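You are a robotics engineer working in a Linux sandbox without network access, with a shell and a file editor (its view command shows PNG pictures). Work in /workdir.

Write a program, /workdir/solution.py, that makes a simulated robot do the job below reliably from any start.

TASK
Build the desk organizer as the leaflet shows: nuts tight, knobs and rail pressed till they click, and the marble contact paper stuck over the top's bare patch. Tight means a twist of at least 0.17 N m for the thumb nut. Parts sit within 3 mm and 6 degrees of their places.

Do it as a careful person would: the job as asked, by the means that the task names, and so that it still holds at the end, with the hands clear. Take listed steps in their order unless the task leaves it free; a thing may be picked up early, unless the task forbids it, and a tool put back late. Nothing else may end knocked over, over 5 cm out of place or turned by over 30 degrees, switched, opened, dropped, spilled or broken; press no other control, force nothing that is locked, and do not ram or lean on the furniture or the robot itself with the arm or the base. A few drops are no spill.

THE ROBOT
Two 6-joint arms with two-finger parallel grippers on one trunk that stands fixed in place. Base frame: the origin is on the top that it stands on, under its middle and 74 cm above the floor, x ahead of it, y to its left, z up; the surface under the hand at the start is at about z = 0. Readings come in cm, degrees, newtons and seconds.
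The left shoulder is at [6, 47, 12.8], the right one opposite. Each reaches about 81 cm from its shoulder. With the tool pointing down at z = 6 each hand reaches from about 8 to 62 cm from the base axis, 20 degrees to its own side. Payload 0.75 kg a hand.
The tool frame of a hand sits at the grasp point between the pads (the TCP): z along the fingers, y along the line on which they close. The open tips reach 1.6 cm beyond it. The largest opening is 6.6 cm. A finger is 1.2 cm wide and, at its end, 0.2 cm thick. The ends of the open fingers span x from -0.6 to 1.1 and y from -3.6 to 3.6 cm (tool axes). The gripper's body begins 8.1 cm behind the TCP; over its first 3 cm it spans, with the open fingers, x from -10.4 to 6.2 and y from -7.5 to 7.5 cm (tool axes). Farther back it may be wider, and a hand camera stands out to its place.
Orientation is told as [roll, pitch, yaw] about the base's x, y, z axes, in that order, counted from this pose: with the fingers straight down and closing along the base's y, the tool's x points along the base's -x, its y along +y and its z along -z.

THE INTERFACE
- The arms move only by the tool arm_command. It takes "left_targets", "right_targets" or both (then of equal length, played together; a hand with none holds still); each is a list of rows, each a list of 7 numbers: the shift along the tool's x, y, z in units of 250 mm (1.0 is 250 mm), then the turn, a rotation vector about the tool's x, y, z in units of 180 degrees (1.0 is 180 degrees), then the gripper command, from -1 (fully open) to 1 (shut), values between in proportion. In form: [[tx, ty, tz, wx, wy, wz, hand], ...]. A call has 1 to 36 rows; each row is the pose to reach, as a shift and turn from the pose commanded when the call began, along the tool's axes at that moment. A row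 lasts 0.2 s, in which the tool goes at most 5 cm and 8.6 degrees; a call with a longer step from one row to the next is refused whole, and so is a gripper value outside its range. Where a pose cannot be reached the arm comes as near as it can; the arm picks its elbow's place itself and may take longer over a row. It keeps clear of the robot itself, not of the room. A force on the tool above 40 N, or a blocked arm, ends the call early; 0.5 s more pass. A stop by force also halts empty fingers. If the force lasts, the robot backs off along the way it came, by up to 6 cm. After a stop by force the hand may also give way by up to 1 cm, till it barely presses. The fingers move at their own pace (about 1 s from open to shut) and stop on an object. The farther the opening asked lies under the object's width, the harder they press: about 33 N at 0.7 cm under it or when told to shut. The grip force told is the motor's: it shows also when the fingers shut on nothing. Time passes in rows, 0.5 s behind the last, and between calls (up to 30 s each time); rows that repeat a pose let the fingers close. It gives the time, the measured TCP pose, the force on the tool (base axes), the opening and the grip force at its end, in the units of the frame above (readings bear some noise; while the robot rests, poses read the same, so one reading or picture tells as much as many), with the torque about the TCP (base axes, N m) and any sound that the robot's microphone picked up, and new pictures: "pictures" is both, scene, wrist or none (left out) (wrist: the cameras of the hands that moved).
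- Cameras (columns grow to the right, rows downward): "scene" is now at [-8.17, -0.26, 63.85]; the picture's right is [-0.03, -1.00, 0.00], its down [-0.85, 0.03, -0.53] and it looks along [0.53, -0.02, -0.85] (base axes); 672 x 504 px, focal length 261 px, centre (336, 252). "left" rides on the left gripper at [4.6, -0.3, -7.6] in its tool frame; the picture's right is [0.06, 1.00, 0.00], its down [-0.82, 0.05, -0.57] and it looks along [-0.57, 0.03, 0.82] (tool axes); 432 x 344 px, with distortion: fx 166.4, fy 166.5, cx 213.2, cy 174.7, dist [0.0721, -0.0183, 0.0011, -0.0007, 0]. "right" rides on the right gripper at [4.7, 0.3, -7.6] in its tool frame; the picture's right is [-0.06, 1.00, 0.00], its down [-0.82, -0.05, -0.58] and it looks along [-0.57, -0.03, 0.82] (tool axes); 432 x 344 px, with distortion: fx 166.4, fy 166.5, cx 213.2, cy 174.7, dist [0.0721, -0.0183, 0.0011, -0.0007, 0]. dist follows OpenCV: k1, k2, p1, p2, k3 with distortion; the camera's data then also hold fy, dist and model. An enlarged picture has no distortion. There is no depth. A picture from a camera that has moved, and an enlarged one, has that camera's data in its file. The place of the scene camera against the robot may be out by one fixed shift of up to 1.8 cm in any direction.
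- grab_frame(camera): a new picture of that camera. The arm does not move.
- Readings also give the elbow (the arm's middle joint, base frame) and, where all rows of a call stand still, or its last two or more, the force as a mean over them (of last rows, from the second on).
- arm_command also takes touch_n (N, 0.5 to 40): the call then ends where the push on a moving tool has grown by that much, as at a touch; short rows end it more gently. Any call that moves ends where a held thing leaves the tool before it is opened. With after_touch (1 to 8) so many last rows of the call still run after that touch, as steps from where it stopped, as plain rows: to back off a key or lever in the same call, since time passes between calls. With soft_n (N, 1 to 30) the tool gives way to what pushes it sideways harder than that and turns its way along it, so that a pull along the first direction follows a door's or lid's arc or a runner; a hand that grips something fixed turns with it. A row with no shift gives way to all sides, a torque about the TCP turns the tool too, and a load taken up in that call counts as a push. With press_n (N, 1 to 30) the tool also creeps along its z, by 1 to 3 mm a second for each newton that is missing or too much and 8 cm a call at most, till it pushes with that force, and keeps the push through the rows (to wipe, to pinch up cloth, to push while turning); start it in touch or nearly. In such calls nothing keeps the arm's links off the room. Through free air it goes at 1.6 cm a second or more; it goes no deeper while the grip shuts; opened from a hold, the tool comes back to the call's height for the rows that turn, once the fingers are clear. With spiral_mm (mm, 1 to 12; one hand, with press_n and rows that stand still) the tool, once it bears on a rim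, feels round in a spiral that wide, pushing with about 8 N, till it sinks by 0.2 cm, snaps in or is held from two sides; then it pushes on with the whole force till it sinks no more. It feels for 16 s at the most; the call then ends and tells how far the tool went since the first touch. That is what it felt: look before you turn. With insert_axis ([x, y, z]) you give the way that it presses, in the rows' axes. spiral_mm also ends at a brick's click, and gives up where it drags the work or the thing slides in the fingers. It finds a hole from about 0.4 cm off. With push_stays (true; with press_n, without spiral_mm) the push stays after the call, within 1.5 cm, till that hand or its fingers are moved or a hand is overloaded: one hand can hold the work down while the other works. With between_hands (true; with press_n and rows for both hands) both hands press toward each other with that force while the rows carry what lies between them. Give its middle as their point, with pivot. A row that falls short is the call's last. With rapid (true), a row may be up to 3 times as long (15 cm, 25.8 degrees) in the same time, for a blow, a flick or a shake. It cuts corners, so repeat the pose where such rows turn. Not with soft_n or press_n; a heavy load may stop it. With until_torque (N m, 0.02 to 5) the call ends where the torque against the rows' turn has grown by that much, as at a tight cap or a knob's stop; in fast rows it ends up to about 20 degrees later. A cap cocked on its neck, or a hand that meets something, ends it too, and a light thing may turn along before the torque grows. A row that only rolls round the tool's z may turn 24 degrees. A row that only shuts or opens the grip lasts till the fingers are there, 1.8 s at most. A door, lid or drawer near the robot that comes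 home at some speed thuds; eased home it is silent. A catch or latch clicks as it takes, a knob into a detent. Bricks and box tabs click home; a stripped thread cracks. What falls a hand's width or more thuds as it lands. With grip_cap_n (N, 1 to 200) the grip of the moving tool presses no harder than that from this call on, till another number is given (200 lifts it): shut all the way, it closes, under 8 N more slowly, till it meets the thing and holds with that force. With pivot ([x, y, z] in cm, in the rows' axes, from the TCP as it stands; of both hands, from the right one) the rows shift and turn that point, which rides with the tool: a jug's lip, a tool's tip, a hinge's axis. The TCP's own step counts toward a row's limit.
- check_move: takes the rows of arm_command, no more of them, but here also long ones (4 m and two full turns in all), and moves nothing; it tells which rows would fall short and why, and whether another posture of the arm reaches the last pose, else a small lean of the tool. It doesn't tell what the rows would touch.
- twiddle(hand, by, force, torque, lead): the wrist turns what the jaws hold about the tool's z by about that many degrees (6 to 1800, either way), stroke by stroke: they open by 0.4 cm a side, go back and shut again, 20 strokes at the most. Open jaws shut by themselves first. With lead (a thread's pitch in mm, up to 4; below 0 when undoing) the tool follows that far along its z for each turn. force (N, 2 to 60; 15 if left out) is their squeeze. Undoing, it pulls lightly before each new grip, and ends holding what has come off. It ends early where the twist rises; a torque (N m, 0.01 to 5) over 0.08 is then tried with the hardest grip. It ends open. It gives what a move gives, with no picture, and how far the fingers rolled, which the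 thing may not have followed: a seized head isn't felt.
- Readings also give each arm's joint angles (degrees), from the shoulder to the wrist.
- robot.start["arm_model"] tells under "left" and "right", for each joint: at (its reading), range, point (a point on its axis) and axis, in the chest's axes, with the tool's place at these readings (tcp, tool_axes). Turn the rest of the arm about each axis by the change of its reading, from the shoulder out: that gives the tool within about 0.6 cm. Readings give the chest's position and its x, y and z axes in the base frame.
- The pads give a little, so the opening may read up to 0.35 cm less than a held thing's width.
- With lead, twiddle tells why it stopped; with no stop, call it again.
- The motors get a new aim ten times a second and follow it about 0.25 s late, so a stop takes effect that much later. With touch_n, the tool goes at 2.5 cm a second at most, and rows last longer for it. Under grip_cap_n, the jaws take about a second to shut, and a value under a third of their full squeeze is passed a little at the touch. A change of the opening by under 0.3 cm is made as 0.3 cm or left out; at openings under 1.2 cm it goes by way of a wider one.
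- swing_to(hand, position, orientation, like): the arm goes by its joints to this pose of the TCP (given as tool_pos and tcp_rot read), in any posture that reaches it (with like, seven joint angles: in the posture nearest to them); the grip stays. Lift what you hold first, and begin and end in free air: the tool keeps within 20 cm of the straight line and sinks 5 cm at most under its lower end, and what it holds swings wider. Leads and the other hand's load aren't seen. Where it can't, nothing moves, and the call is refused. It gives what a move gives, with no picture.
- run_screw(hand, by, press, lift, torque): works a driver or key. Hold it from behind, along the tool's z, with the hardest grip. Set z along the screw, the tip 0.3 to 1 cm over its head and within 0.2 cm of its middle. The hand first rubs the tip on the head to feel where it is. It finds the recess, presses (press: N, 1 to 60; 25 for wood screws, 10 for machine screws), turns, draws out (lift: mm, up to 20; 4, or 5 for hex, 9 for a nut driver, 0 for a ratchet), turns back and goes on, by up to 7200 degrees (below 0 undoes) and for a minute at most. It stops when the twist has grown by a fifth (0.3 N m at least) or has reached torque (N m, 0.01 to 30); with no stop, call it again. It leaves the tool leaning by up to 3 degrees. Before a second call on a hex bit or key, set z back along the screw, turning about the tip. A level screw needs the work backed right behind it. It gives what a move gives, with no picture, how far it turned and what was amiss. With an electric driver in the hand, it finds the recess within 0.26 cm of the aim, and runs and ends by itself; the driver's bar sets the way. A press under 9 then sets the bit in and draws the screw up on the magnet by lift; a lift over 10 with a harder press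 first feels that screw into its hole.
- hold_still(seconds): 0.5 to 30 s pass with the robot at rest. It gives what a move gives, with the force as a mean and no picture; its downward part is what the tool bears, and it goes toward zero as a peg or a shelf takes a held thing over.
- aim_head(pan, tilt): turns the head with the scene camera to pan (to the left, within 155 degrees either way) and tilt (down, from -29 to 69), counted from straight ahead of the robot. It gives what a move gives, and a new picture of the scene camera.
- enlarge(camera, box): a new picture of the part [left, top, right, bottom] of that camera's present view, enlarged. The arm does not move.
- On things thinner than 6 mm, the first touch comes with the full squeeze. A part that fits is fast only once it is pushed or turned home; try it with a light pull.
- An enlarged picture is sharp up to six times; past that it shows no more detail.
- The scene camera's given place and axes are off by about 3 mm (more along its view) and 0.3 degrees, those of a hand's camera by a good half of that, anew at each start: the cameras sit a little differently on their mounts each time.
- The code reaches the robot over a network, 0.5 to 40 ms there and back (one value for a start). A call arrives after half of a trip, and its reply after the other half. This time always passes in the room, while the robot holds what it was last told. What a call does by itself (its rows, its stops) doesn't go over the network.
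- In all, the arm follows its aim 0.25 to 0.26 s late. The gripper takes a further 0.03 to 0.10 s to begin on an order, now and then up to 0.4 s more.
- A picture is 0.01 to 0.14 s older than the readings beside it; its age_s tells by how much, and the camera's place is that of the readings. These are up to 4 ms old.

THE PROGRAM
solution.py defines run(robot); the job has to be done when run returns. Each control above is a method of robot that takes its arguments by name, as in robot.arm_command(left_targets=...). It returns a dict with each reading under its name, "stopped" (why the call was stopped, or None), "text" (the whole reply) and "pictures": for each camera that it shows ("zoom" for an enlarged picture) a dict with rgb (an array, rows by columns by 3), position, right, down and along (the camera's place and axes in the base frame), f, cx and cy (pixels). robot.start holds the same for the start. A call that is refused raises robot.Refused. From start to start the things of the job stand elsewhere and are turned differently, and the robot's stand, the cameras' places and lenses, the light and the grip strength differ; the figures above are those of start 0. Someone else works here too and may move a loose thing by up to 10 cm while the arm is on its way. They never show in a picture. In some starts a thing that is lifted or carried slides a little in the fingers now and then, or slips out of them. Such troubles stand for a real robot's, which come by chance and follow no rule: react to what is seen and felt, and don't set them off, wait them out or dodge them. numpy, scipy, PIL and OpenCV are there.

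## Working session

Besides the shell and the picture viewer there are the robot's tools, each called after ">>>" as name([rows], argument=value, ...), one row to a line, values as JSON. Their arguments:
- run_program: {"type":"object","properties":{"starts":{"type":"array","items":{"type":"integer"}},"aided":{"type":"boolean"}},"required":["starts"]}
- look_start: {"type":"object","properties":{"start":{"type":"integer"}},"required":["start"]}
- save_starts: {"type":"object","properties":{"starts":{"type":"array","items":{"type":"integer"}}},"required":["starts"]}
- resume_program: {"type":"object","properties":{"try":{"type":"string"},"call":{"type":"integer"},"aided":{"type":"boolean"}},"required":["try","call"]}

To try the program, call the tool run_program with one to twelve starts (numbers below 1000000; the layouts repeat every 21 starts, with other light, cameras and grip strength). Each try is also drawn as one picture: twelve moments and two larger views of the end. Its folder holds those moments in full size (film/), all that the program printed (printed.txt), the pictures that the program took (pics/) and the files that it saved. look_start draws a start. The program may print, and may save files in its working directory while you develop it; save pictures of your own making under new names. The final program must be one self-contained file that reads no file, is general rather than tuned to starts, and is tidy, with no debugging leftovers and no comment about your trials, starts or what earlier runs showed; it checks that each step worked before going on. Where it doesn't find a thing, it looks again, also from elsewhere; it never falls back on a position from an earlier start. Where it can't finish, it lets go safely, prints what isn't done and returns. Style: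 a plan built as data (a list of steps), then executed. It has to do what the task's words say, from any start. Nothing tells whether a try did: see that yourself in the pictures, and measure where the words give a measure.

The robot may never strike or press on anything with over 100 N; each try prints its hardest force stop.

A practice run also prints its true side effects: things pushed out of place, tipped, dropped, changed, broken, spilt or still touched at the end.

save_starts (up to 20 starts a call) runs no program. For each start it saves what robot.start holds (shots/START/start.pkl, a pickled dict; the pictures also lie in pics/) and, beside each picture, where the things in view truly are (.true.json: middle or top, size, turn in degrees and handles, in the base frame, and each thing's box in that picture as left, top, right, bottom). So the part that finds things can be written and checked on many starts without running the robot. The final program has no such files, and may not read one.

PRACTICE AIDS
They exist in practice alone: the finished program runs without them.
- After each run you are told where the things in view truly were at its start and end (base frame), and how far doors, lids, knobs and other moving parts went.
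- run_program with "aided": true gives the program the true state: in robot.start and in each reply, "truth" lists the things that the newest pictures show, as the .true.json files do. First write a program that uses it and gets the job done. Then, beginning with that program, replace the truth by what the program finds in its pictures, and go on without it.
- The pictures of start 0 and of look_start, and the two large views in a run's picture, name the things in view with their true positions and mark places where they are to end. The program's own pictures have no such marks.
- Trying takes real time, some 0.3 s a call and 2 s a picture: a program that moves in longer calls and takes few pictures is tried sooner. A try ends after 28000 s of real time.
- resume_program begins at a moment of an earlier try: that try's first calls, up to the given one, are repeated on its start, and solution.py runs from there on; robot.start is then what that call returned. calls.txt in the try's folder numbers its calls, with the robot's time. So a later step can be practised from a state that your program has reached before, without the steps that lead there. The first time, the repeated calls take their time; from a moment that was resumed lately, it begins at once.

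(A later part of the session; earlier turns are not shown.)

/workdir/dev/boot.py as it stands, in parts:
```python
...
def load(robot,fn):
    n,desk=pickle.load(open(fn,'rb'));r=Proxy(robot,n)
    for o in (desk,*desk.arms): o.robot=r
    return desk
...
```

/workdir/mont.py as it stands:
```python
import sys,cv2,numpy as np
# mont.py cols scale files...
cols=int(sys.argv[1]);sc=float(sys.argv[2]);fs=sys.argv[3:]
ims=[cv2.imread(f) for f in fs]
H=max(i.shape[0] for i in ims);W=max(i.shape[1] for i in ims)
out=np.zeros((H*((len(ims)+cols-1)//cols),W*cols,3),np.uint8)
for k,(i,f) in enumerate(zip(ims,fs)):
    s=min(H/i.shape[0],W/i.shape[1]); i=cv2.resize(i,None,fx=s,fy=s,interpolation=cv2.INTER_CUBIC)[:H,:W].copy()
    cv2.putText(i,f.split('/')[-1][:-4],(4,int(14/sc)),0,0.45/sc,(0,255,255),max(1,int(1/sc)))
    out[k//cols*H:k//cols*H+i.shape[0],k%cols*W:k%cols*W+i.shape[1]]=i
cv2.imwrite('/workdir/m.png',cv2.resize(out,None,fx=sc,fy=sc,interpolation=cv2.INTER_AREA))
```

```bash
cd /workdir && cat src/g_skills.py dev/boot.py dev/util.py solution.py
```

```text
from f_plan import *


# ----------------------------------------------------------------------------
# Taking parts up, carrying them, and lining them up with their seats.
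# ----------------------------------------------------------------------------

UP = 3 * EZ


def approach(desk, arm, T, near, **options):
    q = arm.solve(T, near)
    if q is None:
        raise Trouble(f"the {arm.name} arm does not reach that far")
    desk.travel(arm, q, rest=1, **options)


def retire(desk, arm):
    if np.abs(arm.q - Arm.REST).max() > 5:
        desk.travel(arm, Arm.REST)


def pick(desk, part, stop):
    arm, hold = stop.arm, stop.hold
    tool = inv(part.pose) @ stop.tool
    retire(desk, desk.other(arm))
    approach(desk, arm, stop.tool @ shift(z=-5), stop.q, opening=min(hold.opening + 1.5, OPEN))
    if desk.measure([desk.look(part.corners(), eye, 1.5) for eye in (arm, None)], {part: 1.0})[0] < 0.55:
        raise Trouble(f"the {part.kind} is not where it was")
    T = part.pose @ tool
    arm.opening = hold.opening
    arm.move(T @ shift(z=-3), T, speed=6)
    arm.settle(T, PAD, tolerance(T[:3, 2], 0.08, 0.15, 0.7), 2)
    width = arm.grip(0.0)
    note('  gripped', part.kind, width, twist_of(inv(T) @ arm.tool))
    if abs(width - hold.width + 0.1) > 0.3:
        arm.grip(hold.opening)
        arm.move(T @ shift(z=-4))
        raise Trouble(f"the fingers missed the {part.kind}")
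    part.grasp = twist(twist_of(inv(arm.tool) @ T) * [1, 0, 1, 0, 1, 0]) @ inv(hold.tool)
    part.seat, arm.held = None, part
    arm.move(pose(stop.way) @ T, speed=6)


def let_go(arm, opening, back=4.0):
    arm.held = None
    arm.grip(opening)
    arm.move(arm.tool @ shift(z=-back), speed=6)


class Fitting:
    """A part that is fetched and held before its seat on a host. Offsets count in the seat's axes."""

    def __init__(self, desk, part, host, seats, way=UP):
        self.desk, self.part, self.host = desk, part, host
        leg = best_leg(desk, part, ([part.pose], UP), ([host.pose @ seat for seat in seats], host.pose[:3, :3] @ way))
        take, self.stop = leg
        note('leg', part.kind, take.arm.name, take.hold.cost, take.cost, self.stop.cost, take.q, self.stop.q)
        self.arm, self.seat = take.arm, inv(host.pose) @ self.stop.place
        self.eyes = [self.arm, None]
        pick(desk, part, take)
        approach(desk, self.arm, pose(self.stop.way + 2 * EZ) @ self.tool(), self.stop.q)

    @property
    def place(self):
        return self.host.pose @ self.seat

    def tool(self, offset=np.eye(4)):
        return self.place @ offset @ inv(self.part.grasp)

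    def offset(self, point=(0, 0, 0)):
        return apply(inv(self.place) @ self.part.pose, point) - point

    def watch(self, points, side):
        """Lets the other hand look on as well, if it can."""
        self.focus = apply(self.place, points)
        helper = self.desk.other(self.arm)
        if self.desk.watch(helper, self.focus, side):
            self.eyes[1] = helper

    def look(self, doubt=0.3, border=3.5):
        views = [self.desk.look(self.focus, eye, border) for eye in self.eyes]
        doubts = {self.desk.base: min(doubt, 0.5), self.host: min(doubt, 0.5), self.part: doubt}
        if min(self.desk.measure(views, doubts)[-2:]) < 0.55:
            raise Trouble(f"the {self.part.kind} or its seat is out of sight")
        note('  seen', twist_of(inv(self.place) @ self.part.pose))

    def line_up(self, offset, point, axis, across, angle=0.6):
        T = self.tool(offset)
        if gap(T, self.arm.tool)[0] > 0.35:
            self.arm.move(T, speed=5)
        self.arm.settle(T, apply(self.part.grasp, point), tolerance(self.place[:3, :3] @ axis, across, 0.1, angle))
        note('  lined', twist_of(inv(self.place @ offset) @ self.part.pose))

    def feel_in(self, rim, depth, point=(0, 0, 0), wiggle=0.0):
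        """Lowers the part along its z onto the rim of its hole and circles there till it has sunk by depth."""
        axes, tip = self.place[:3, :3], apply(self.part.grasp, point)
        weights = tolerance(axes[:, 2], 0.03, 0.1, 0.3 if wiggle else 2.0)
        self.arm.nudge(tip, [axes[:, 2] * (rim - 0.5 - self.offset(point)[2])], weights)
        for radius in (0.1, 0.17, 0.24, 0.32):
            note('  feel', self.offset(point))
            if self.offset(point)[2] < rim - depth:
                break
            home = -self.offset(point) * [1, 1, 0] - 0.07 * EZ
            angles = np.radians(np.arange(0, 361, 45))
            circle = [np.append(axes @ (home + radius * np.array([np.cos(a), np.sin(a), 0])),
                                wiggle * np.sin(2 * a) * axes[:, 2]) for a in angles]
            self.arm.nudge(tip, circle + [axes @ home], weights)
        note('  felt', self.offset(point))
        return self.offset(point)[2] < rim - depth

    def let_go(self, seat=None, back=4.0):
        let_go(self.arm, self.stop.hold.opening, back)
        self.part.seat = inv(self.desk.base.pose) @ self.host.pose @ (self.seat if seat is None else seat)
        self.desk.set_base(self.desk.base.pose)


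def fit_wall(desk, part, seat):
    """Dips one corner into the slot, slides it into the slot's corner, and stands the panel up."""
    job = Fitting(desk, part, desk.base, [seat])
    arm, half = job.arm, part.shape.boxes[0][1]
    arm.move(job.tool(shift(z=1.6)), rest=1)
    job.watch(part.corners(np.eye(4)), arm.tool[:3, 1])
    job.look(0.8)
    outward = apply(inv(job.place), arm.kin.shoulder)[1] if part.kind == "upright" else job.seat[1, 1]
    signs = np.array([-1 if apply(job.stop.hold.tool, PAD)[0] < -0.5 else 1, np.sign(outward), 1])
    corner = half * signs * [1, 1, -1]

    def tipped(x, y, z, lean, dip):
        return (pose(signs * [x, y, z + SLOT_DEPTH]) @ turn_about(corner, EY, signs[0] * dip * 4.7 / half[0])
                @ turn_about(corner, EX, -signs[1] * lean))

    inset = -0.6 * half[1]
    job.line_up(tipped(-0.3, inset, 0.2, 10, 3), corner, EZ, 0.06)
    way = [(-0.3, inset, -0.5, 10, 3), (-0.3, inset, -0.5, 10, 3), (-0.2, 0.1, -0.5, 10, 3), (0.12, 0.1, -0.55, 8, 3),
           (0.12, 0.0, -0.55, 8, 0), (0.1, 0.15, -0.6, 5, 0), (0.0, 0.1, -0.8, 0, 0), (-0.1, 0.0, -0.9, 0, 0), (0, 0, -0.8, 0, 0)]
    for part_way in (way[:2], way[2:4], way[4:]):
        arm.move(*(job.tool(tipped(*point)) for point in part_way), speed=2)
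        note('  down', job.offset(corner))
    job.look(0.4)
    job.let_go()


def fit_top(desk, part, seat):
    job = Fitting(desk, part, desk.base, [seat @ shift(z=1.1) @ turn(EX, tilt) for tilt in (8,)])
    job.arm.move(job.tool(shift(z=1.6)), rest=1)
    job.watch(part.corners(np.eye(4)), EZ)
    job.eyes = [job.eyes[1], None] if job.eyes[1] else [None]
    job.look(0.8)
    job.line_up(turn(EX, -8) @ shift(z=1.0) @ turn(EX, 8), (0, 0, 0), EZ, 0.05, 0.3)
    job.look()
    job.arm.move(job.tool(), speed=2)
    job.look()
    job.let_go(seat)


def fit_nut(desk, part, seat):
    job = Fitting(desk, part, desk.base, [seat])
    arm = job.arm
    arm.move(job.tool(shift(z=1.8)), rest=1)
    job.watch(part.corners(shift(z=0.5)), arm.tool[:3, 1])
    job.look(0.5, 5)
    job.line_up(shift(z=1.2), (0, 0, 0), EZ, 0.04)
    job.look(0.3, 5)
    job.line_up(shift(z=1.2), (0, 0, 0), EZ, 0.04)
    job.feel_in(1.0, 0.3)
    return job


def fit_peg(desk, part, host, seat, wiggle=0.0):
    job = Fitting(desk, part, host, [seat])
    arm = job.arm
    arm.move(job.tool(shift(z=PEG + 0.8)), rest=1)
    job.watch(part.corners(shift(z=0.5)), arm.tool[:3, 1])
    job.look(0.5)
    job.line_up(shift(z=PEG + 0.2), (0, 0, 0), EZ, 0.03, 0.25 if wiggle else 1)
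    job.look()
    job.line_up(shift(z=PEG + 0.2), (0, 0, 0), EZ, 0.03, 0.25 if wiggle else 1)
    job.entered = job.feel_in(PEG, 0.22, wiggle=wiggle)
    job.look()
    return job
import sys,pickle,os,time,traceback
sys.path.insert(0,'/workdir/dev')
from util import *
import e_shop
START=int(os.getcwd().split('start')[-1].split('_')[0]) if 'start' in os.getcwd() else -1
KIND={'organizer base':'base','short upright':'upright','back panel':'back','top panel':'top','little drawer':'drawer','tall cup':'tall cup','short cup':'short cup','marble contact paper':'paper','thumb nut':'nut','drawer knob':'knob','brass rail':'rail'}
class Proxy:
    def __init__(s,robot,n=0):
        s.r=robot;s.start=robot.start;s.Refused=robot.Refused;s.n=n;s.truth=robot.start.get('truth');s.f=open('log.txt','a');s.t=0
    def __getattr__(s,name):
        def call(**k):
            brief={a:(len(b) if 'targets' in a else np.round(b,1).tolist() if isinstance(b,list) else b) for a,b in k.items()}
            try: r=getattr(s.r,name)(**k)
            except s.Refused as e:
                s.f.write(f'   REFUSED {name} {brief} {e}\n');s.f.flush();raise
            s.n+=1;s.last=r;s.t=r.get('time_s',s.t)
            if r.get('truth'): s.truth=r['truth']
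            extra=[l for l in r['text'].splitlines() if not l.startswith(('left_','right_','chest','head pan','time_s')) and 'pics/' not in l] if name!='enlarge' else ''
            s.f.write(f"{s.n} t{s.t} {name} {brief} {r['stopped'] or ''} {' | '.join(extra)[:400]}\n");s.f.flush()
            return r
        return call
def from_truth(desk,truth):
    for t in truth:
        k=KIND.get(t['name'])
        if not k: continue
        x,y,z=t['centre'];yaw=t['yaw'];foot=t['foot_top_z'][0]
        P=flat_pose(x,y,yaw,z if k in('upright','back','top','paper') else 4.85 if k=='drawer' else foot)
        if k=='top': desk.parts.append(Part('rack',flat_pose(x,y,yaw)));P=P@turn(EX,90)
        if k=='paper': desk.parts.append(Part('stand',P@shift(0,1.7,-6)))
        desk.parts.append(Part(k,P))
        if k=='base': desk.base=desk.parts[-1]
def save(desk,name):
    r=desk.robot
    for o in (desk,*desk.arms): o.robot=None
    pickle.dump((r.n,desk),open(name+'.pkl','wb'))
    for o in (desk,*desk.arms): o.robot=r
    print('saved',name,'call',r.n,'t',r.t)
def load(robot,fn):
    n,desk=pickle.load(open(fn,'rb'));r=Proxy(robot,n)
    for o in (desk,*desk.arms): o.robot=r
    return desk
def boot(robot,cached=True):
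    robot=Proxy(robot);desk=Desk(robot)
    for a in desk.arms: a.swing(Arm.REST)
    desk.scene=robot.aim_head(pan=0,tilt=55)['pictures']['scene']
    from_truth(desk,robot.truth)
    fn=f'/workdir/cache/cal{START}.pkl'
    if cached and os.path.exists(fn):
        desk.left.errors,desk.right.errors,desk.scene_errors=pickle.load(open(fn,'rb'))
        for a in desk.arms: a.tool=a.tool_at(a.q)
    else:
        keep=[p.pose.copy() for p in desk.parts]
        desk.calibrate()
        print('base',desk.base.pose[:2,3],yaw_of(desk.base.pose),'true',keep[0][:2,3],yaw_of(keep[0]))
        for p,k in zip(desk.parts[1:],keep[1:]): p.pose=k
        pickle.dump((desk.left.errors,desk.right.errors,desk.scene_errors),open(fn,'wb'))
    return desk
def truth(desk,*kinds,rel=True):
    tr=desk.robot.grab_frame(camera='scene')['truth']
    B=[t for t in tr if t['name']=='organizer base'];B=flat_pose(*B[0]['centre'][:2],B[0]['yaw']) if B and rel else np.eye(4)
    for t in tr:
        if KIND.get(t['name']) in kinds: print('  TRUE',KIND[t['name']],np.round(apply(inv(B),t['centre']),2),'yaw',round(wrap(t['yaw']-yaw_of(B))),'tilt',t['tilt'],t['foot_top_z'])
COUNT=[0]
def show(ss,x):
    os.makedirs('fits',exist_ok=True)
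    vs=[]
    for s in ss:
        if not any(s.view is v for v in vs): vs.append(s.view)
    for v in vs:
        COUNT[0]+=1;cv2.imwrite(f'fits/{COUNT[0]:03d}.jpg',label(draw([s for s in ss if s.view is v],x,1.5 if v.size[0]<500 else 1),str(COUNT[0])))
e_shop.SHOW=show
def record(desk,views,doubts):
    os.makedirs('rec',exist_ok=True);r=desk.robot
    for o in (desk,*desk.arms): o.robot=None
    keep=desk.scene,desk.lenses;desk.scene=desk.lenses=None
    for v in views: v._log=None
    pickle.dump((desk,views,doubts),open(f'rec/{COUNT[0]+1:03d}.pkl','wb'))
    desk.scene,desk.lenses=keep
    for o in (desk,*desk.arms): o.robot=r
    note('  [fit %d call %d]'%(COUNT[0]+1,r.n))
e_shop.RECORD=record
import builtins
def quiet(*words):
    with open('notes.txt','a') as f: print(*(np.round(w,2) if isinstance(w,(np.ndarray,float)) else w for w in words),file=f)
if START>=0:
    for m in list(sys.modules.values()):
        if getattr(m,'note',None) is e_shop.note and m is not e_shop: m.note=quiet
    e_shop.note=note=quiet
def snap(desk,pts,eyes,name,border=2):
    os.makedirs('snap',exist_ok=True)
    for e in eyes:
        v=desk.look(pts,e,border);COUNT[0]+=1
        cv2.imwrite(f'snap/{COUNT[0]:03d}_{name}.png',v.rgb[...,::-1]);pickle.dump(v,open(f'snap/{COUNT[0]:03d}_{name}.pkl','wb'))
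def show_truth(desk,*kinds,rel=True):
    import io,contextlib
    b=io.StringIO()
    with contextlib.redirect_stdout(b): truth(desk,*kinds,rel=rel)
    note(b.getvalue().rstrip())
import sys,pickle,json,glob,os;sys.path.insert(0,'/workdir/src')
from g_skills import *
np.set_printoptions(precision=3,suppress=True,linewidth=200)
def tool(r,h): return pose(r[h+'_tool_pos'],Rotation.from_euler('xyz',r[h+'_tcp_rot'],degrees=True).as_matrix())@TOOL_DOWN
def draw(ss,x,sc=1,im=None,gain=1):
    v=ss[0].view
    if im is None: im=cv2.resize(np.clip(v.rgb[...,::-1]*float(gain),0,255).astype(np.uint8),None,fx=sc,fy=sc,interpolation=cv2.INTER_CUBIC).copy()
    for s in ss:
        if not s.count: continue
        uv=(v.pixels(apply(s.relative(x),s.points))+.5)*sc-.5
        for p,t in zip(uv,s.trust): cv2.circle(im,tuple(int(round(a*16)) for a in p),12,(255,255,0) if t>.4 else (0,0,255),-1,cv2.LINE_AA,4)
    return im
def mont(ims,cols,W=None,fn='/workdir/m.png'):
    W=W or 1344//cols; H=int(W*.78)
    out=np.zeros((H*((len(ims)+cols-1)//cols),W*cols,3),np.uint8)
    for k,i in enumerate(ims):
        s=min(H/i.shape[0],W/i.shape[1]); i=cv2.resize(i,None,fx=s,fy=s,interpolation=cv2.INTER_AREA if s<1 else cv2.INTER_CUBIC)[:H,:W]
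        out[k//cols*H:k//cols*H+i.shape[0],k%cols*W:k%cols*W+i.shape[1]]=i
    cv2.imwrite(fn,out)
def label(im,t):
    im=np.ascontiguousarray(im);s=im.shape[1]/600
    cv2.putText(im,t,(4,int(22*s)),0,0.7*s,(0,0,0),4);cv2.putText(im,t,(4,int(22*s)),0,0.7*s,(0,255,255),2 if s>.8 else 1);return im
import sys;sys.path.insert(0,'/workdir/dev')
from boot import *
def walls(desk):
    ups=sorted(desk.of_kind('upright'),key=lambda p:p.pose[0,3])
    for k,p in zip((-1,0,1),ups): fit_wall(desk,p,flat_pose(MIDDLE+8*k,-.4,90,3.8))
    fit_wall(desk,desk.of_kind('back')[0],flat_pose(MIDDLE,4.9,0,3.8))
    show_truth(desk,'upright','back');save(desk,'walls')
    fit_top(desk,desk.of_kind('top')[0],shift(MIDDLE,0,ROOF-.4));show_truth(desk,'top','back');save(desk,'top')
    p=min(desk.of_kind('nut'),key=lambda p:p.pose[0,3])
    job=fit_nut(desk,p,shift(MIDDLE+STUD_X,0,ROOF));arm=job.arm;show_truth(desk,'nut');save(desk,'nut')
    arm.held=None;h=arm.name
    def roll(a,per=22,**k):
        n=int(abs(a)/per)+1;return arm.send([arm.aim@turn(EZ,a*(i+1)/n) for i in range(n)],**k)
    for k in range(8):
        arm.grip(4);roll(-150-arm.kin.sense*arm.q[5]);arm.grip(0,grip_cap_n=15)
        for j in range(2):
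            r=roll(150,15,until_torque=.25);note('roll',arm.q[5],r['stopped'],r[h+'_torque'],r[h+'_grasp_force'],arm.tool[:3,3],arm.heard)
            if r['stopped']: break
        show_truth(desk,'nut','base',rel=False)
        if r['stopped']: break
    for j in range(5):
        r=roll(2);note('roll',arm.q[5],r['stopped'],r[h+'_torque'],arm.heard)
    arm.grip(4);show_truth(desk,'nut','base',rel=False);arm.move(lifted(arm.tool,5));retire(desk,arm);show_truth(desk,'top','back','nut')
def paper(desk):
    p=desk.of_kind('paper')[0];P=p.pose
    take,leave=best_leg(desk,p,([P],UP),([P],UP));pick(desk,p,take);arm=leave.arm;eye=desk.other(arm);T=lifted(arm.tool,-3)
    eyes=[arm,None]+[eye]*desk.watch(eye,p.corners(),P[:3,0])
    snap(desk,p.corners(),eyes,'lifted');show_truth(desk,'paper',rel=False);note(arm.width)
    arm.move(lifted(T,8));snap(desk,p.corners(),eyes,'high',4);show_truth(desk,'paper',rel=False)
    arm.move(lifted(T,.5),speed=4);snap(desk,p.corners(),eyes,'down');show_truth(desk,'paper',rel=False)
    arm.grip(1.4);arm.held=None;show_truth(desk,'paper',rel=False)
    arm.move(pose(-4*unit(arm.tool[:3,2]*[1,1,0]))@arm.tool,speed=4);snap(desk,p.corners(),eyes,'away');show_truth(desk,'paper',rel=False);note('empty',arm.grip(0))
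def press(job):
    arm=job.arm;desk=job.desk
    for n in (4,8,12,16,20,25,30) if job.entered else ():
        r=arm.push(job.part.grasp[:3,3],-n*EZ);note(n,job.offset(),r['stopped'],r[arm.name+'_contact_force'],arm.heard)
        if 'click' in arm.heard: break
    job.look();show_truth(desk,'knob','drawer',rel=False)
def knob(desk):
    p=min(desk.of_kind('knob'),key=lambda p:p.pose[1,3]);d=min(desk.of_kind('drawer'),key=lambda p:p.pose[0,3])
    desk.measure([desk.look(d.corners())],{d:1.2})
    press(fit_peg(desk,p,d,shift(z=4.85-PEG)))
def cups(desk):
    for k,y in(('short cup',-2.9),('tall cup',2.9)):
        p=desk.of_kind(k)[0];job=Fitting(desk,p,desk.base,[shift(12.5,y,1.0)]);arm=job.arm
        arm.move(job.tool(shift(z=1.8)),rest=1);job.watch(p.corners(np.eye(4)),arm.tool[:3,1]);job.look(.8)
        job.line_up(shift(z=.8),(0,0,0),EZ,.04);job.feel_in(.6,.25);job.look();job.let_go();show_truth(desk,k)
def run(robot):
    desk=boot(robot)
    desk.measure([desk.look(desk.base.corners())],{desk.base:1.2})
    {0:walls,13:walls,8:paper,2:knob,12:cups}[START](desk)
```

```bash
cd /workdir && ls runs/011_start8/snap/*.png && python3 mont.py 4 0.75 runs/011_start8/snap/*.png && cp m.png m1.png && tail -22 runs/011_start2/log.txt | cut -c1-330 && cat notes.sh survey.py
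```

```text
runs/011_start8/snap/004_lifted.png
runs/011_start8/snap/005_lifted.png
runs/011_start8/snap/006_lifted.png
runs/011_start8/snap/007_high.png
runs/011_start8/snap/008_high.png
runs/011_start8/snap/009_high.png
runs/011_start8/snap/010_down.png
runs/011_start8/snap/011_down.png
runs/011_start8/snap/012_down.png
runs/011_start8/snap/013_away.png
runs/011_start8/snap/014_away.png
runs/011_start8/snap/015_away.png
21 t26.0 arm_command {'right_targets': 2}  right joints allow a turn about the tool's z of: [170.0, -180.0]
22 t26.9 arm_command {'right_targets': 2}  right joints allow a turn about the tool's z of: [170.0, -180.0]
23 t26.9 enlarge {'camera': 'right', 'box': [118, 78, 306, 228]}  
24 t26.9 enlarge {'camera': 'left', 'box': [172, 75, 248, 135]}  
25 t28.1 arm_command {'right_targets': 2}  right joints allow a turn about the tool's z of: [170.0, -180.0]
26 t29.0 arm_command {'right_targets': 2}  right joints allow a turn about the tool's z of: [160.0, -180.0]
27 t29.9 arm_command {'right_targets': 2}  right joints allow a turn about the tool's z of: [160.0, -180.0]
28 t30.9 arm_command {'right_targets': 2}  right joints allow a turn about the tool's z of: [170.0, -180.0]
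29 t31.8 arm_command {'right_targets': 2}  right joints allow a turn about the tool's z of: [170.0, -180.0]
30 t34.3 arm_command {'right_targets': 10}  right joints allow a turn about the tool's z of: [170.0, -180.0]
31 t34.3 enlarge {'camera': 'right', 'box': [114, 81, 311, 238]}  
32 t34.3 enlarge {'camera': 'left', 'box': [172, 75, 248, 135]}  
33 t35.8 arm_command {'right_targets': 4}  right joints allow a turn about the tool's z of: [170.0, -180.0]
34 t37.1 arm_command {'right_targets': 4}  right joints allow a turn about the tool's z of: [170.0, -180.0] | heard: snap
35 t38.5 arm_command {'right_targets': 4}  right joints allow a turn about the tool's z of: [170.0, -180.0]
36 t39.8 arm_command {'right_targets': 4}  right joints allow a turn about the tool's z of: [170.0, -180.0]
37 t41.1 arm_command {'right_targets': 4}  right joints allow a turn about the tool's z of: [170.0, -180.0]
38 t42.4 arm_command {'right_targets': 4}  right joints allow a turn about the tool's z of: [160.0, -180.0]
39 t43.7 arm_command {'right_targets': 4}  right joints allow a turn about the tool's z of: [170.0, -180.0]
40 t43.7 enlarge {'camera': 'right', 'box': [112, 80, 317, 243]}  
41 t43.7 enlarge {'camera': 'left', 'box': [172, 75, 248, 135]}  
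42 t43.7 grab_frame {'camera': 'scene'}  taken
for d in "$@"; do echo == $d; grep -vE '^cal|^errors|\[fit|^(left|right)_|^chest|^head|measure' runs/$d/notes.txt | sed 's/  */ /g' | cut -c1-220; done
import json,glob
for s in range(20):
    T={}
    for c in ['scene','left','right']:
        for t in json.load(open(f'shots/{s}/pics/000_{c}.true.json'))['things']:
            T[(t['name'],tuple(t['centre']))]=t
    print('--',s)
    out=[]
    for k,t in T.items():
        out.append(f"{t['name'].split()[-1] if 'panel' not in t['name'] and 'cup' not in t['name'] else t['name'].split()[0]} {t['centre'][0]:.0f},{t['centre'][1]:.0f} y{t.get('yaw',999):.0f}"+(f" t{t['tilt']}" if t.get('tilt') and 'top' not in t['name'] else ''))
    print('; '.join(out))
    print(set((t['name'],tuple(t['size'])) for t in T.values()) if s<3 else '')
```

View /workdir/m1.png

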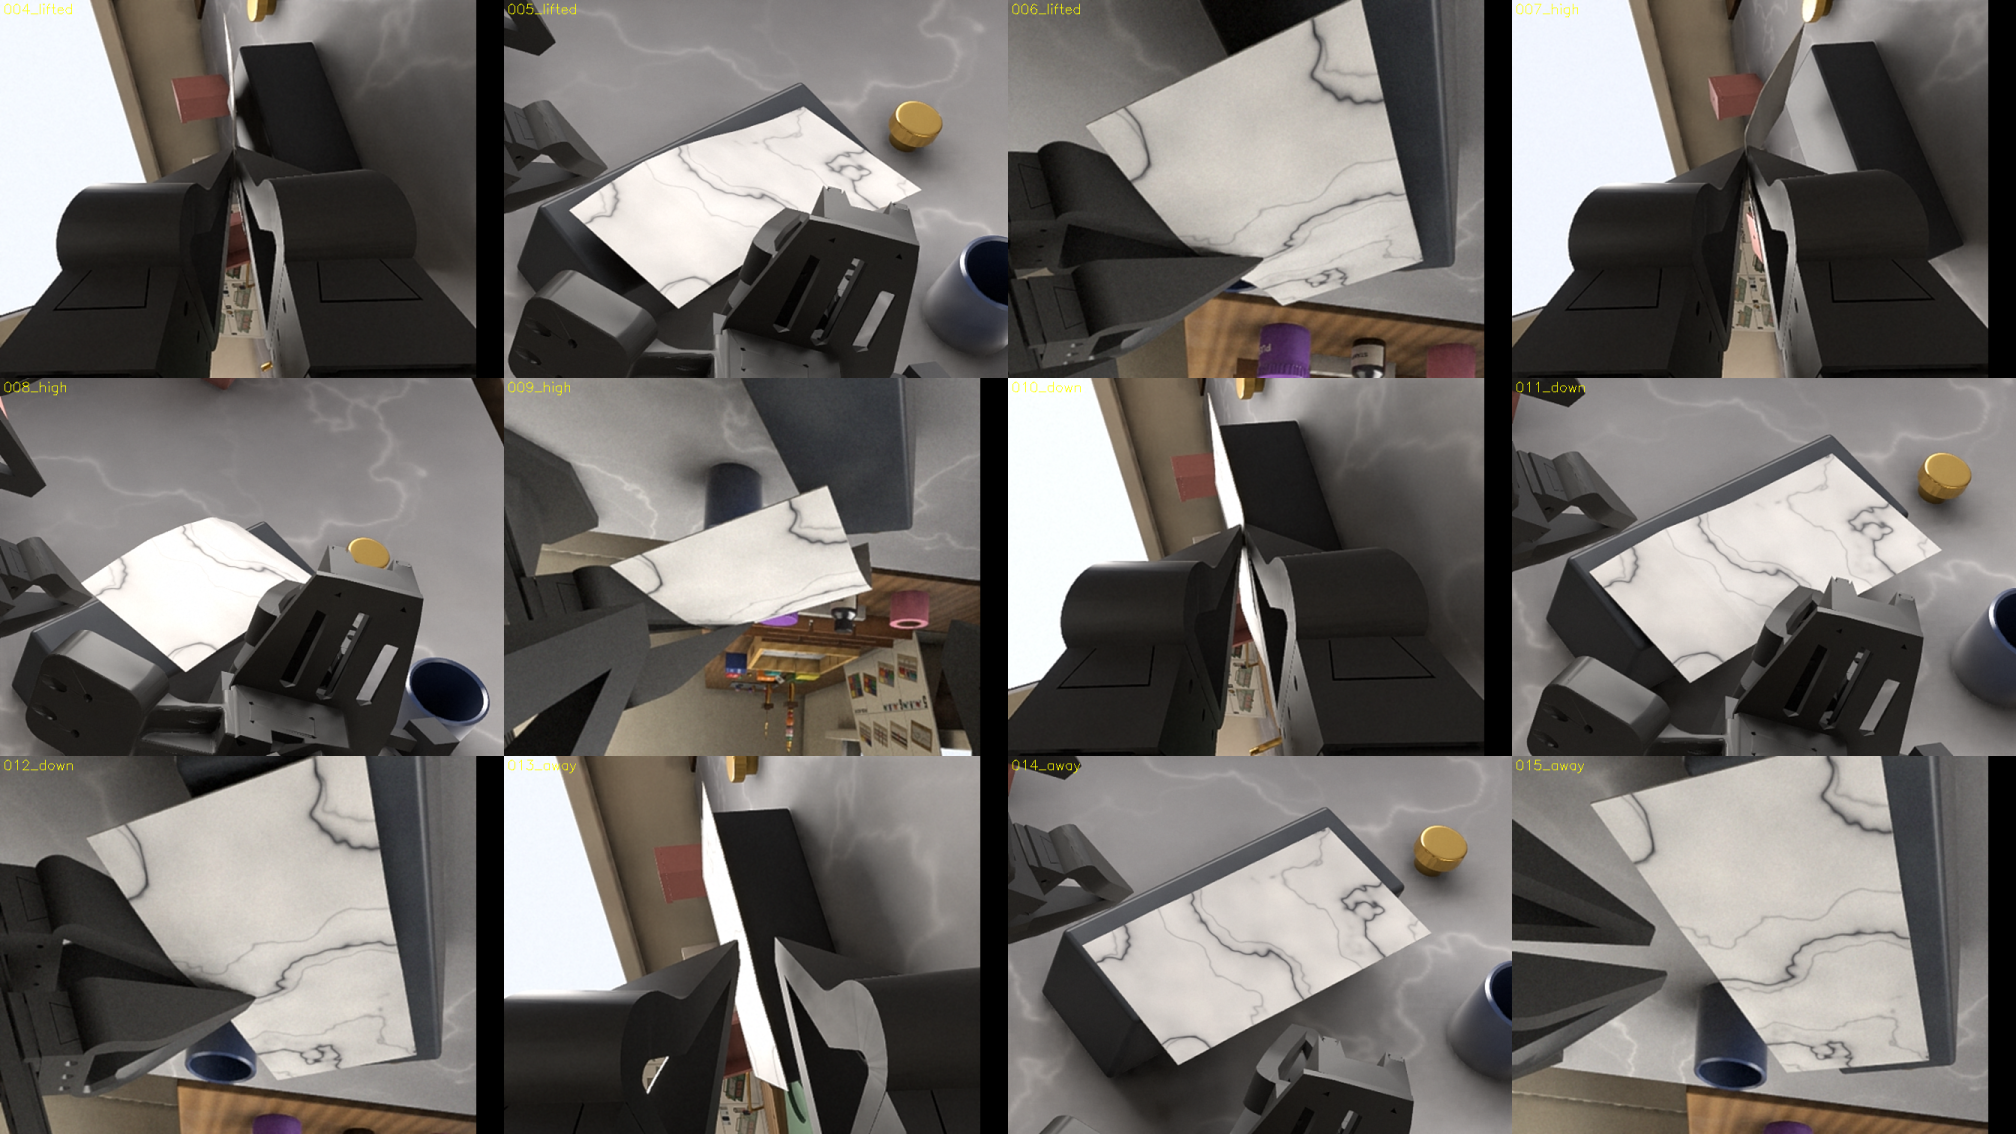

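View /workdir/start0/pics/000_scene.png

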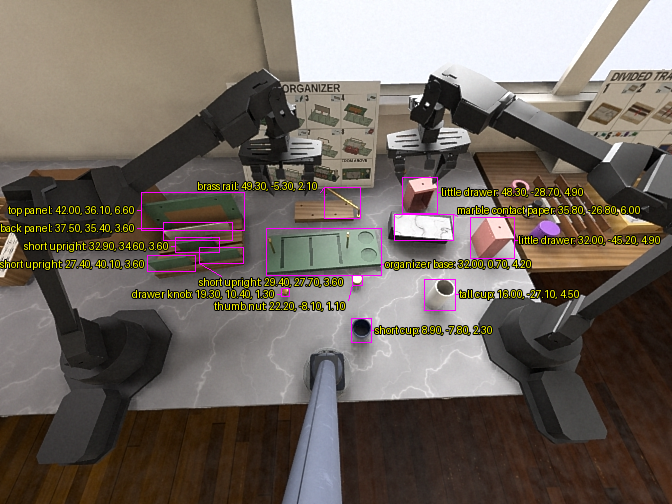

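```bash
cd /workdir && python3 - <<'E'
import cv2,numpy as np
ims=[]
for s in range(20):
    im=cv2.imread(f'shots/{s}/pics/000_scene.png')[110:410,90:590].copy()
    cv2.putText(im,str(s),(5,290),0,0.9,(0,255,255),2)
    ims.append(im)
cv2.imwrite('m.png',np.vstack([np.hstack(ims[k:k+4]) for k in range(0,20,4)]))
E
ls pics | head; ls runs/00[1-5]*/pics | head -30; grep -h "heard" runs/*/log.txt | sed 's/.*heard/heard/' | sort | uniq -c
```

```text
runs/002_start1/pics:
000_left.json
000_left.png
000_right.json
000_right.png
000_scene.json
000_scene.png

runs/003_start0/pics:
000_left.json
000_left.png
000_right.json
000_right.png
000_scene.json
000_scene.png
003_scene.json
003_scene.png
004_zoom.json
004_zoom.png
005_zoom.json
005_zoom.png
006_zoom.json
006_zoom.png
007_zoom.json
007_zoom.png
008_zoom.json
008_zoom.png

runs/004_start0/pics:
000_left.json
      1 heard: snap
```

View /workdir/m.png

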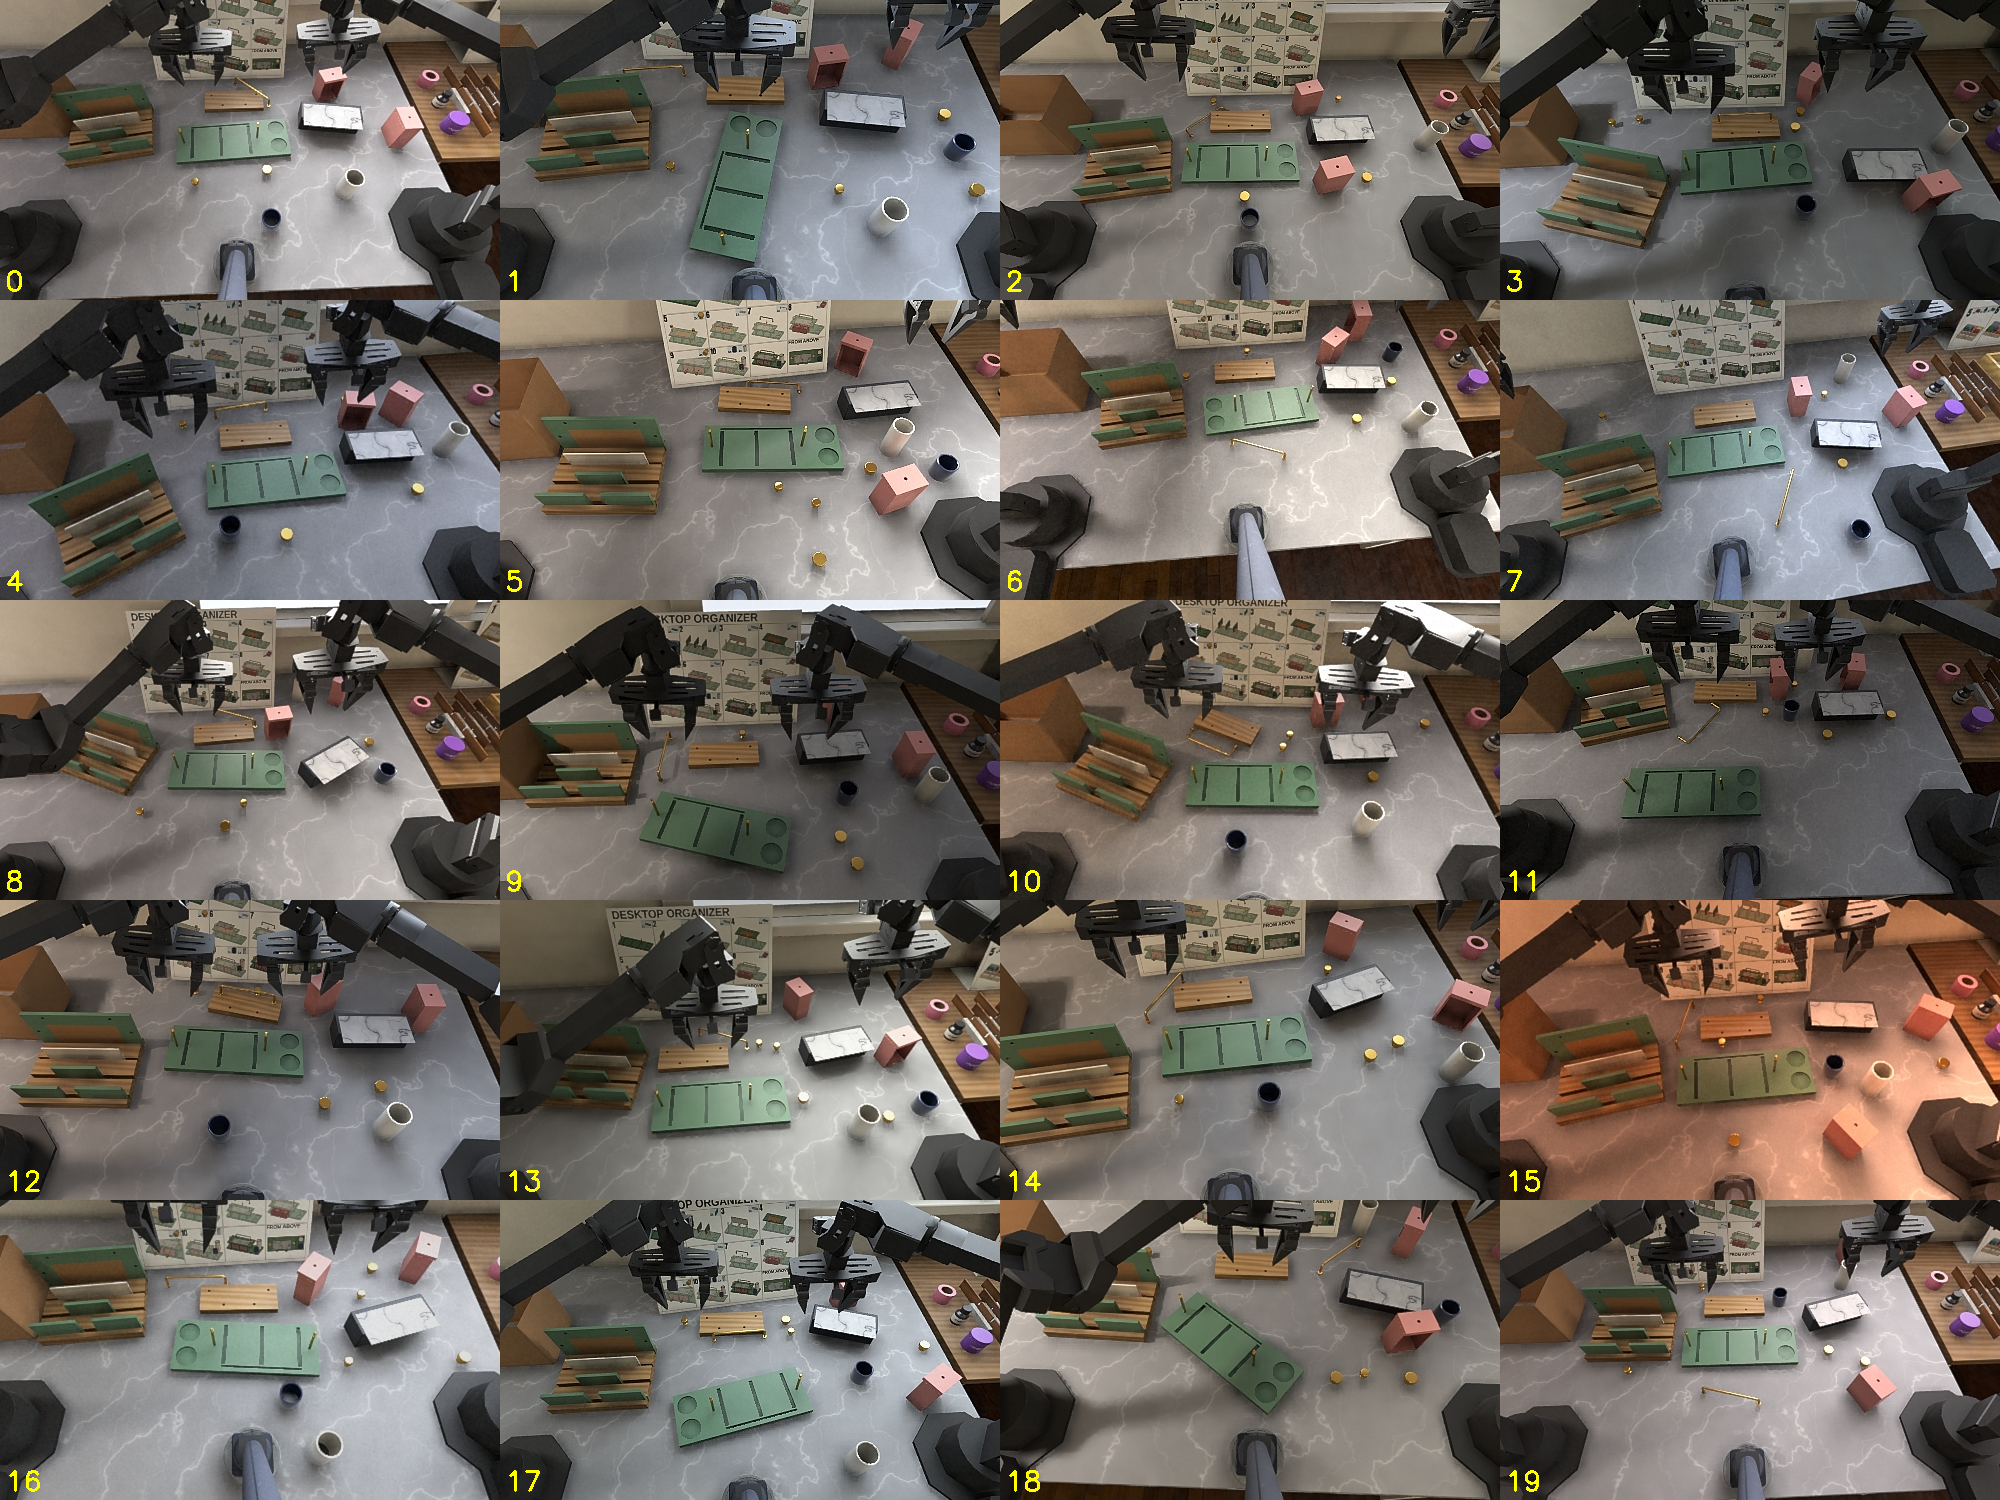

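```bash
cd /workdir && python3 - <<'E'
import json,glob,collections
for s in range(20):
    T={}
    for c in ['scene','left','right']:
        for t in json.load(open(f'shots/{s}/pics/000_{c}.true.json'))['things']:
            T[(t['name'],tuple(t['centre']))]=t
    n=collections.Counter(t['name'] for t in T.values())
    out=[f"{t['name'].split()[-1]} {t['centre'][0]:.0f},{t['centre'][1]:.0f},{t.get('yaw',999):.0f}" for t in T.values() if not any(k in t['name'] for k in('upright','back','drawer','cup','nut','rail'))]
    print(s,len(T),'; '.join(out))
    if s==0: print([t for t in T.values() if 'nut' in t['name'] or 'paper' in t['name']])
E
ls runs/011_start0; cat runs/011_start0/*.json 2>/dev/null | head -c 1500
```

```text
0 16 base 32,1,-87; panel 42,36,-81; paper 36,-27,-98
[{'name': 'marble contact paper', 'centre': [35.8, -26.8, 6.0], 'size': [15.6, 7.4, 0.0], 'yaw': -98.0, 'tilt': 0, 'foot_top_z': [6.0, 6.1], 'box': [116, 52, 246, 123]}, {'name': 'thumb nut', 'centre': [22.2, -8.1, 1.1], 'size': [2.5, 2.5, 2.1], 'yaw': 173.0, 'tilt': 0, 'foot_top_z': [0.0, 2.1]}, {'name': 'thumb nut', 'centre': [63.0, -26.9, 1.1], 'size': [2.5, 2.5, 2.1], 'yaw': 103.0, 'tilt': 0, 'foot_top_z': [0.0, 2.1], 'box': [203, 198, 213, 210]}]
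1 16 base 23,3,-12; panel 39,35,-82; paper 37,-23,-96
2 16 base 27,2,-90; panel 32,33,-83; paper 34,-26,-89
3 16 base 32,-2,-88; panel 31,27,-106; paper 27,-34,-93
4 16 base 32,-11,-90; panel 30,26,-66; paper 36,-37,-92; block 37,-37,-92
5 16 base 32,-10,-95; panel 35,25,-95; paper 41,-38,-88
6 16 base 32,-6,94; panel 39,27,-85; paper 37,-33,-95
7 16 base 28,-2,-91; panel 28,29,-82; paper 25,-34,-102; bag 38,58,999
8 16 base 33,0,-94; panel 46,31,-114; paper 31,-28,-62
9 16 base 25,4,-106; panel 48,36,-91; paper 44,-26,-87
10 16 base 30,1,-89; panel 38,32,-110; paper 38,-26,-86
11 16 base 17,11,-90; panel 48,33,-76; paper 38,-29,-90
12 16 base 34,4,-90; panel 34,37,-88; paper 38,-28,-87
13 16 base 28,2,-90; panel 45,32,-98; paper 39,-29,-81
14 16 base 31,-4,-90; panel 30,30,-88; paper 40,-32,-74
15 16 base 26,-4,-90; panel 35,28,-81; paper 38,-29,-98
16 16 base 23,1,86; panel 41,36,-85; paper 26,-31,-75
17 16 base 21,0,102; panel 37,34,-90; paper 40,-28,-108
18 16 base 23,6,-129; panel 40,36,-92; paper 35,-28,-103
19 16 base 32,1,-91; panel 44,30,-91; paper 39,-27,-75
calls.txt
film
film.png
fits
log.txt
notes.txt
nut.pkl
pics
printed.txt
rec
solution.py
top.pkl
walls.pkl
```

```bash
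cd /workdir && python3 mont.py 3 0.9 runs/003_start0/pics/003_scene.png runs/003_start0/pics/00[4-8]_zoom.png
```

```text
(no output)
```

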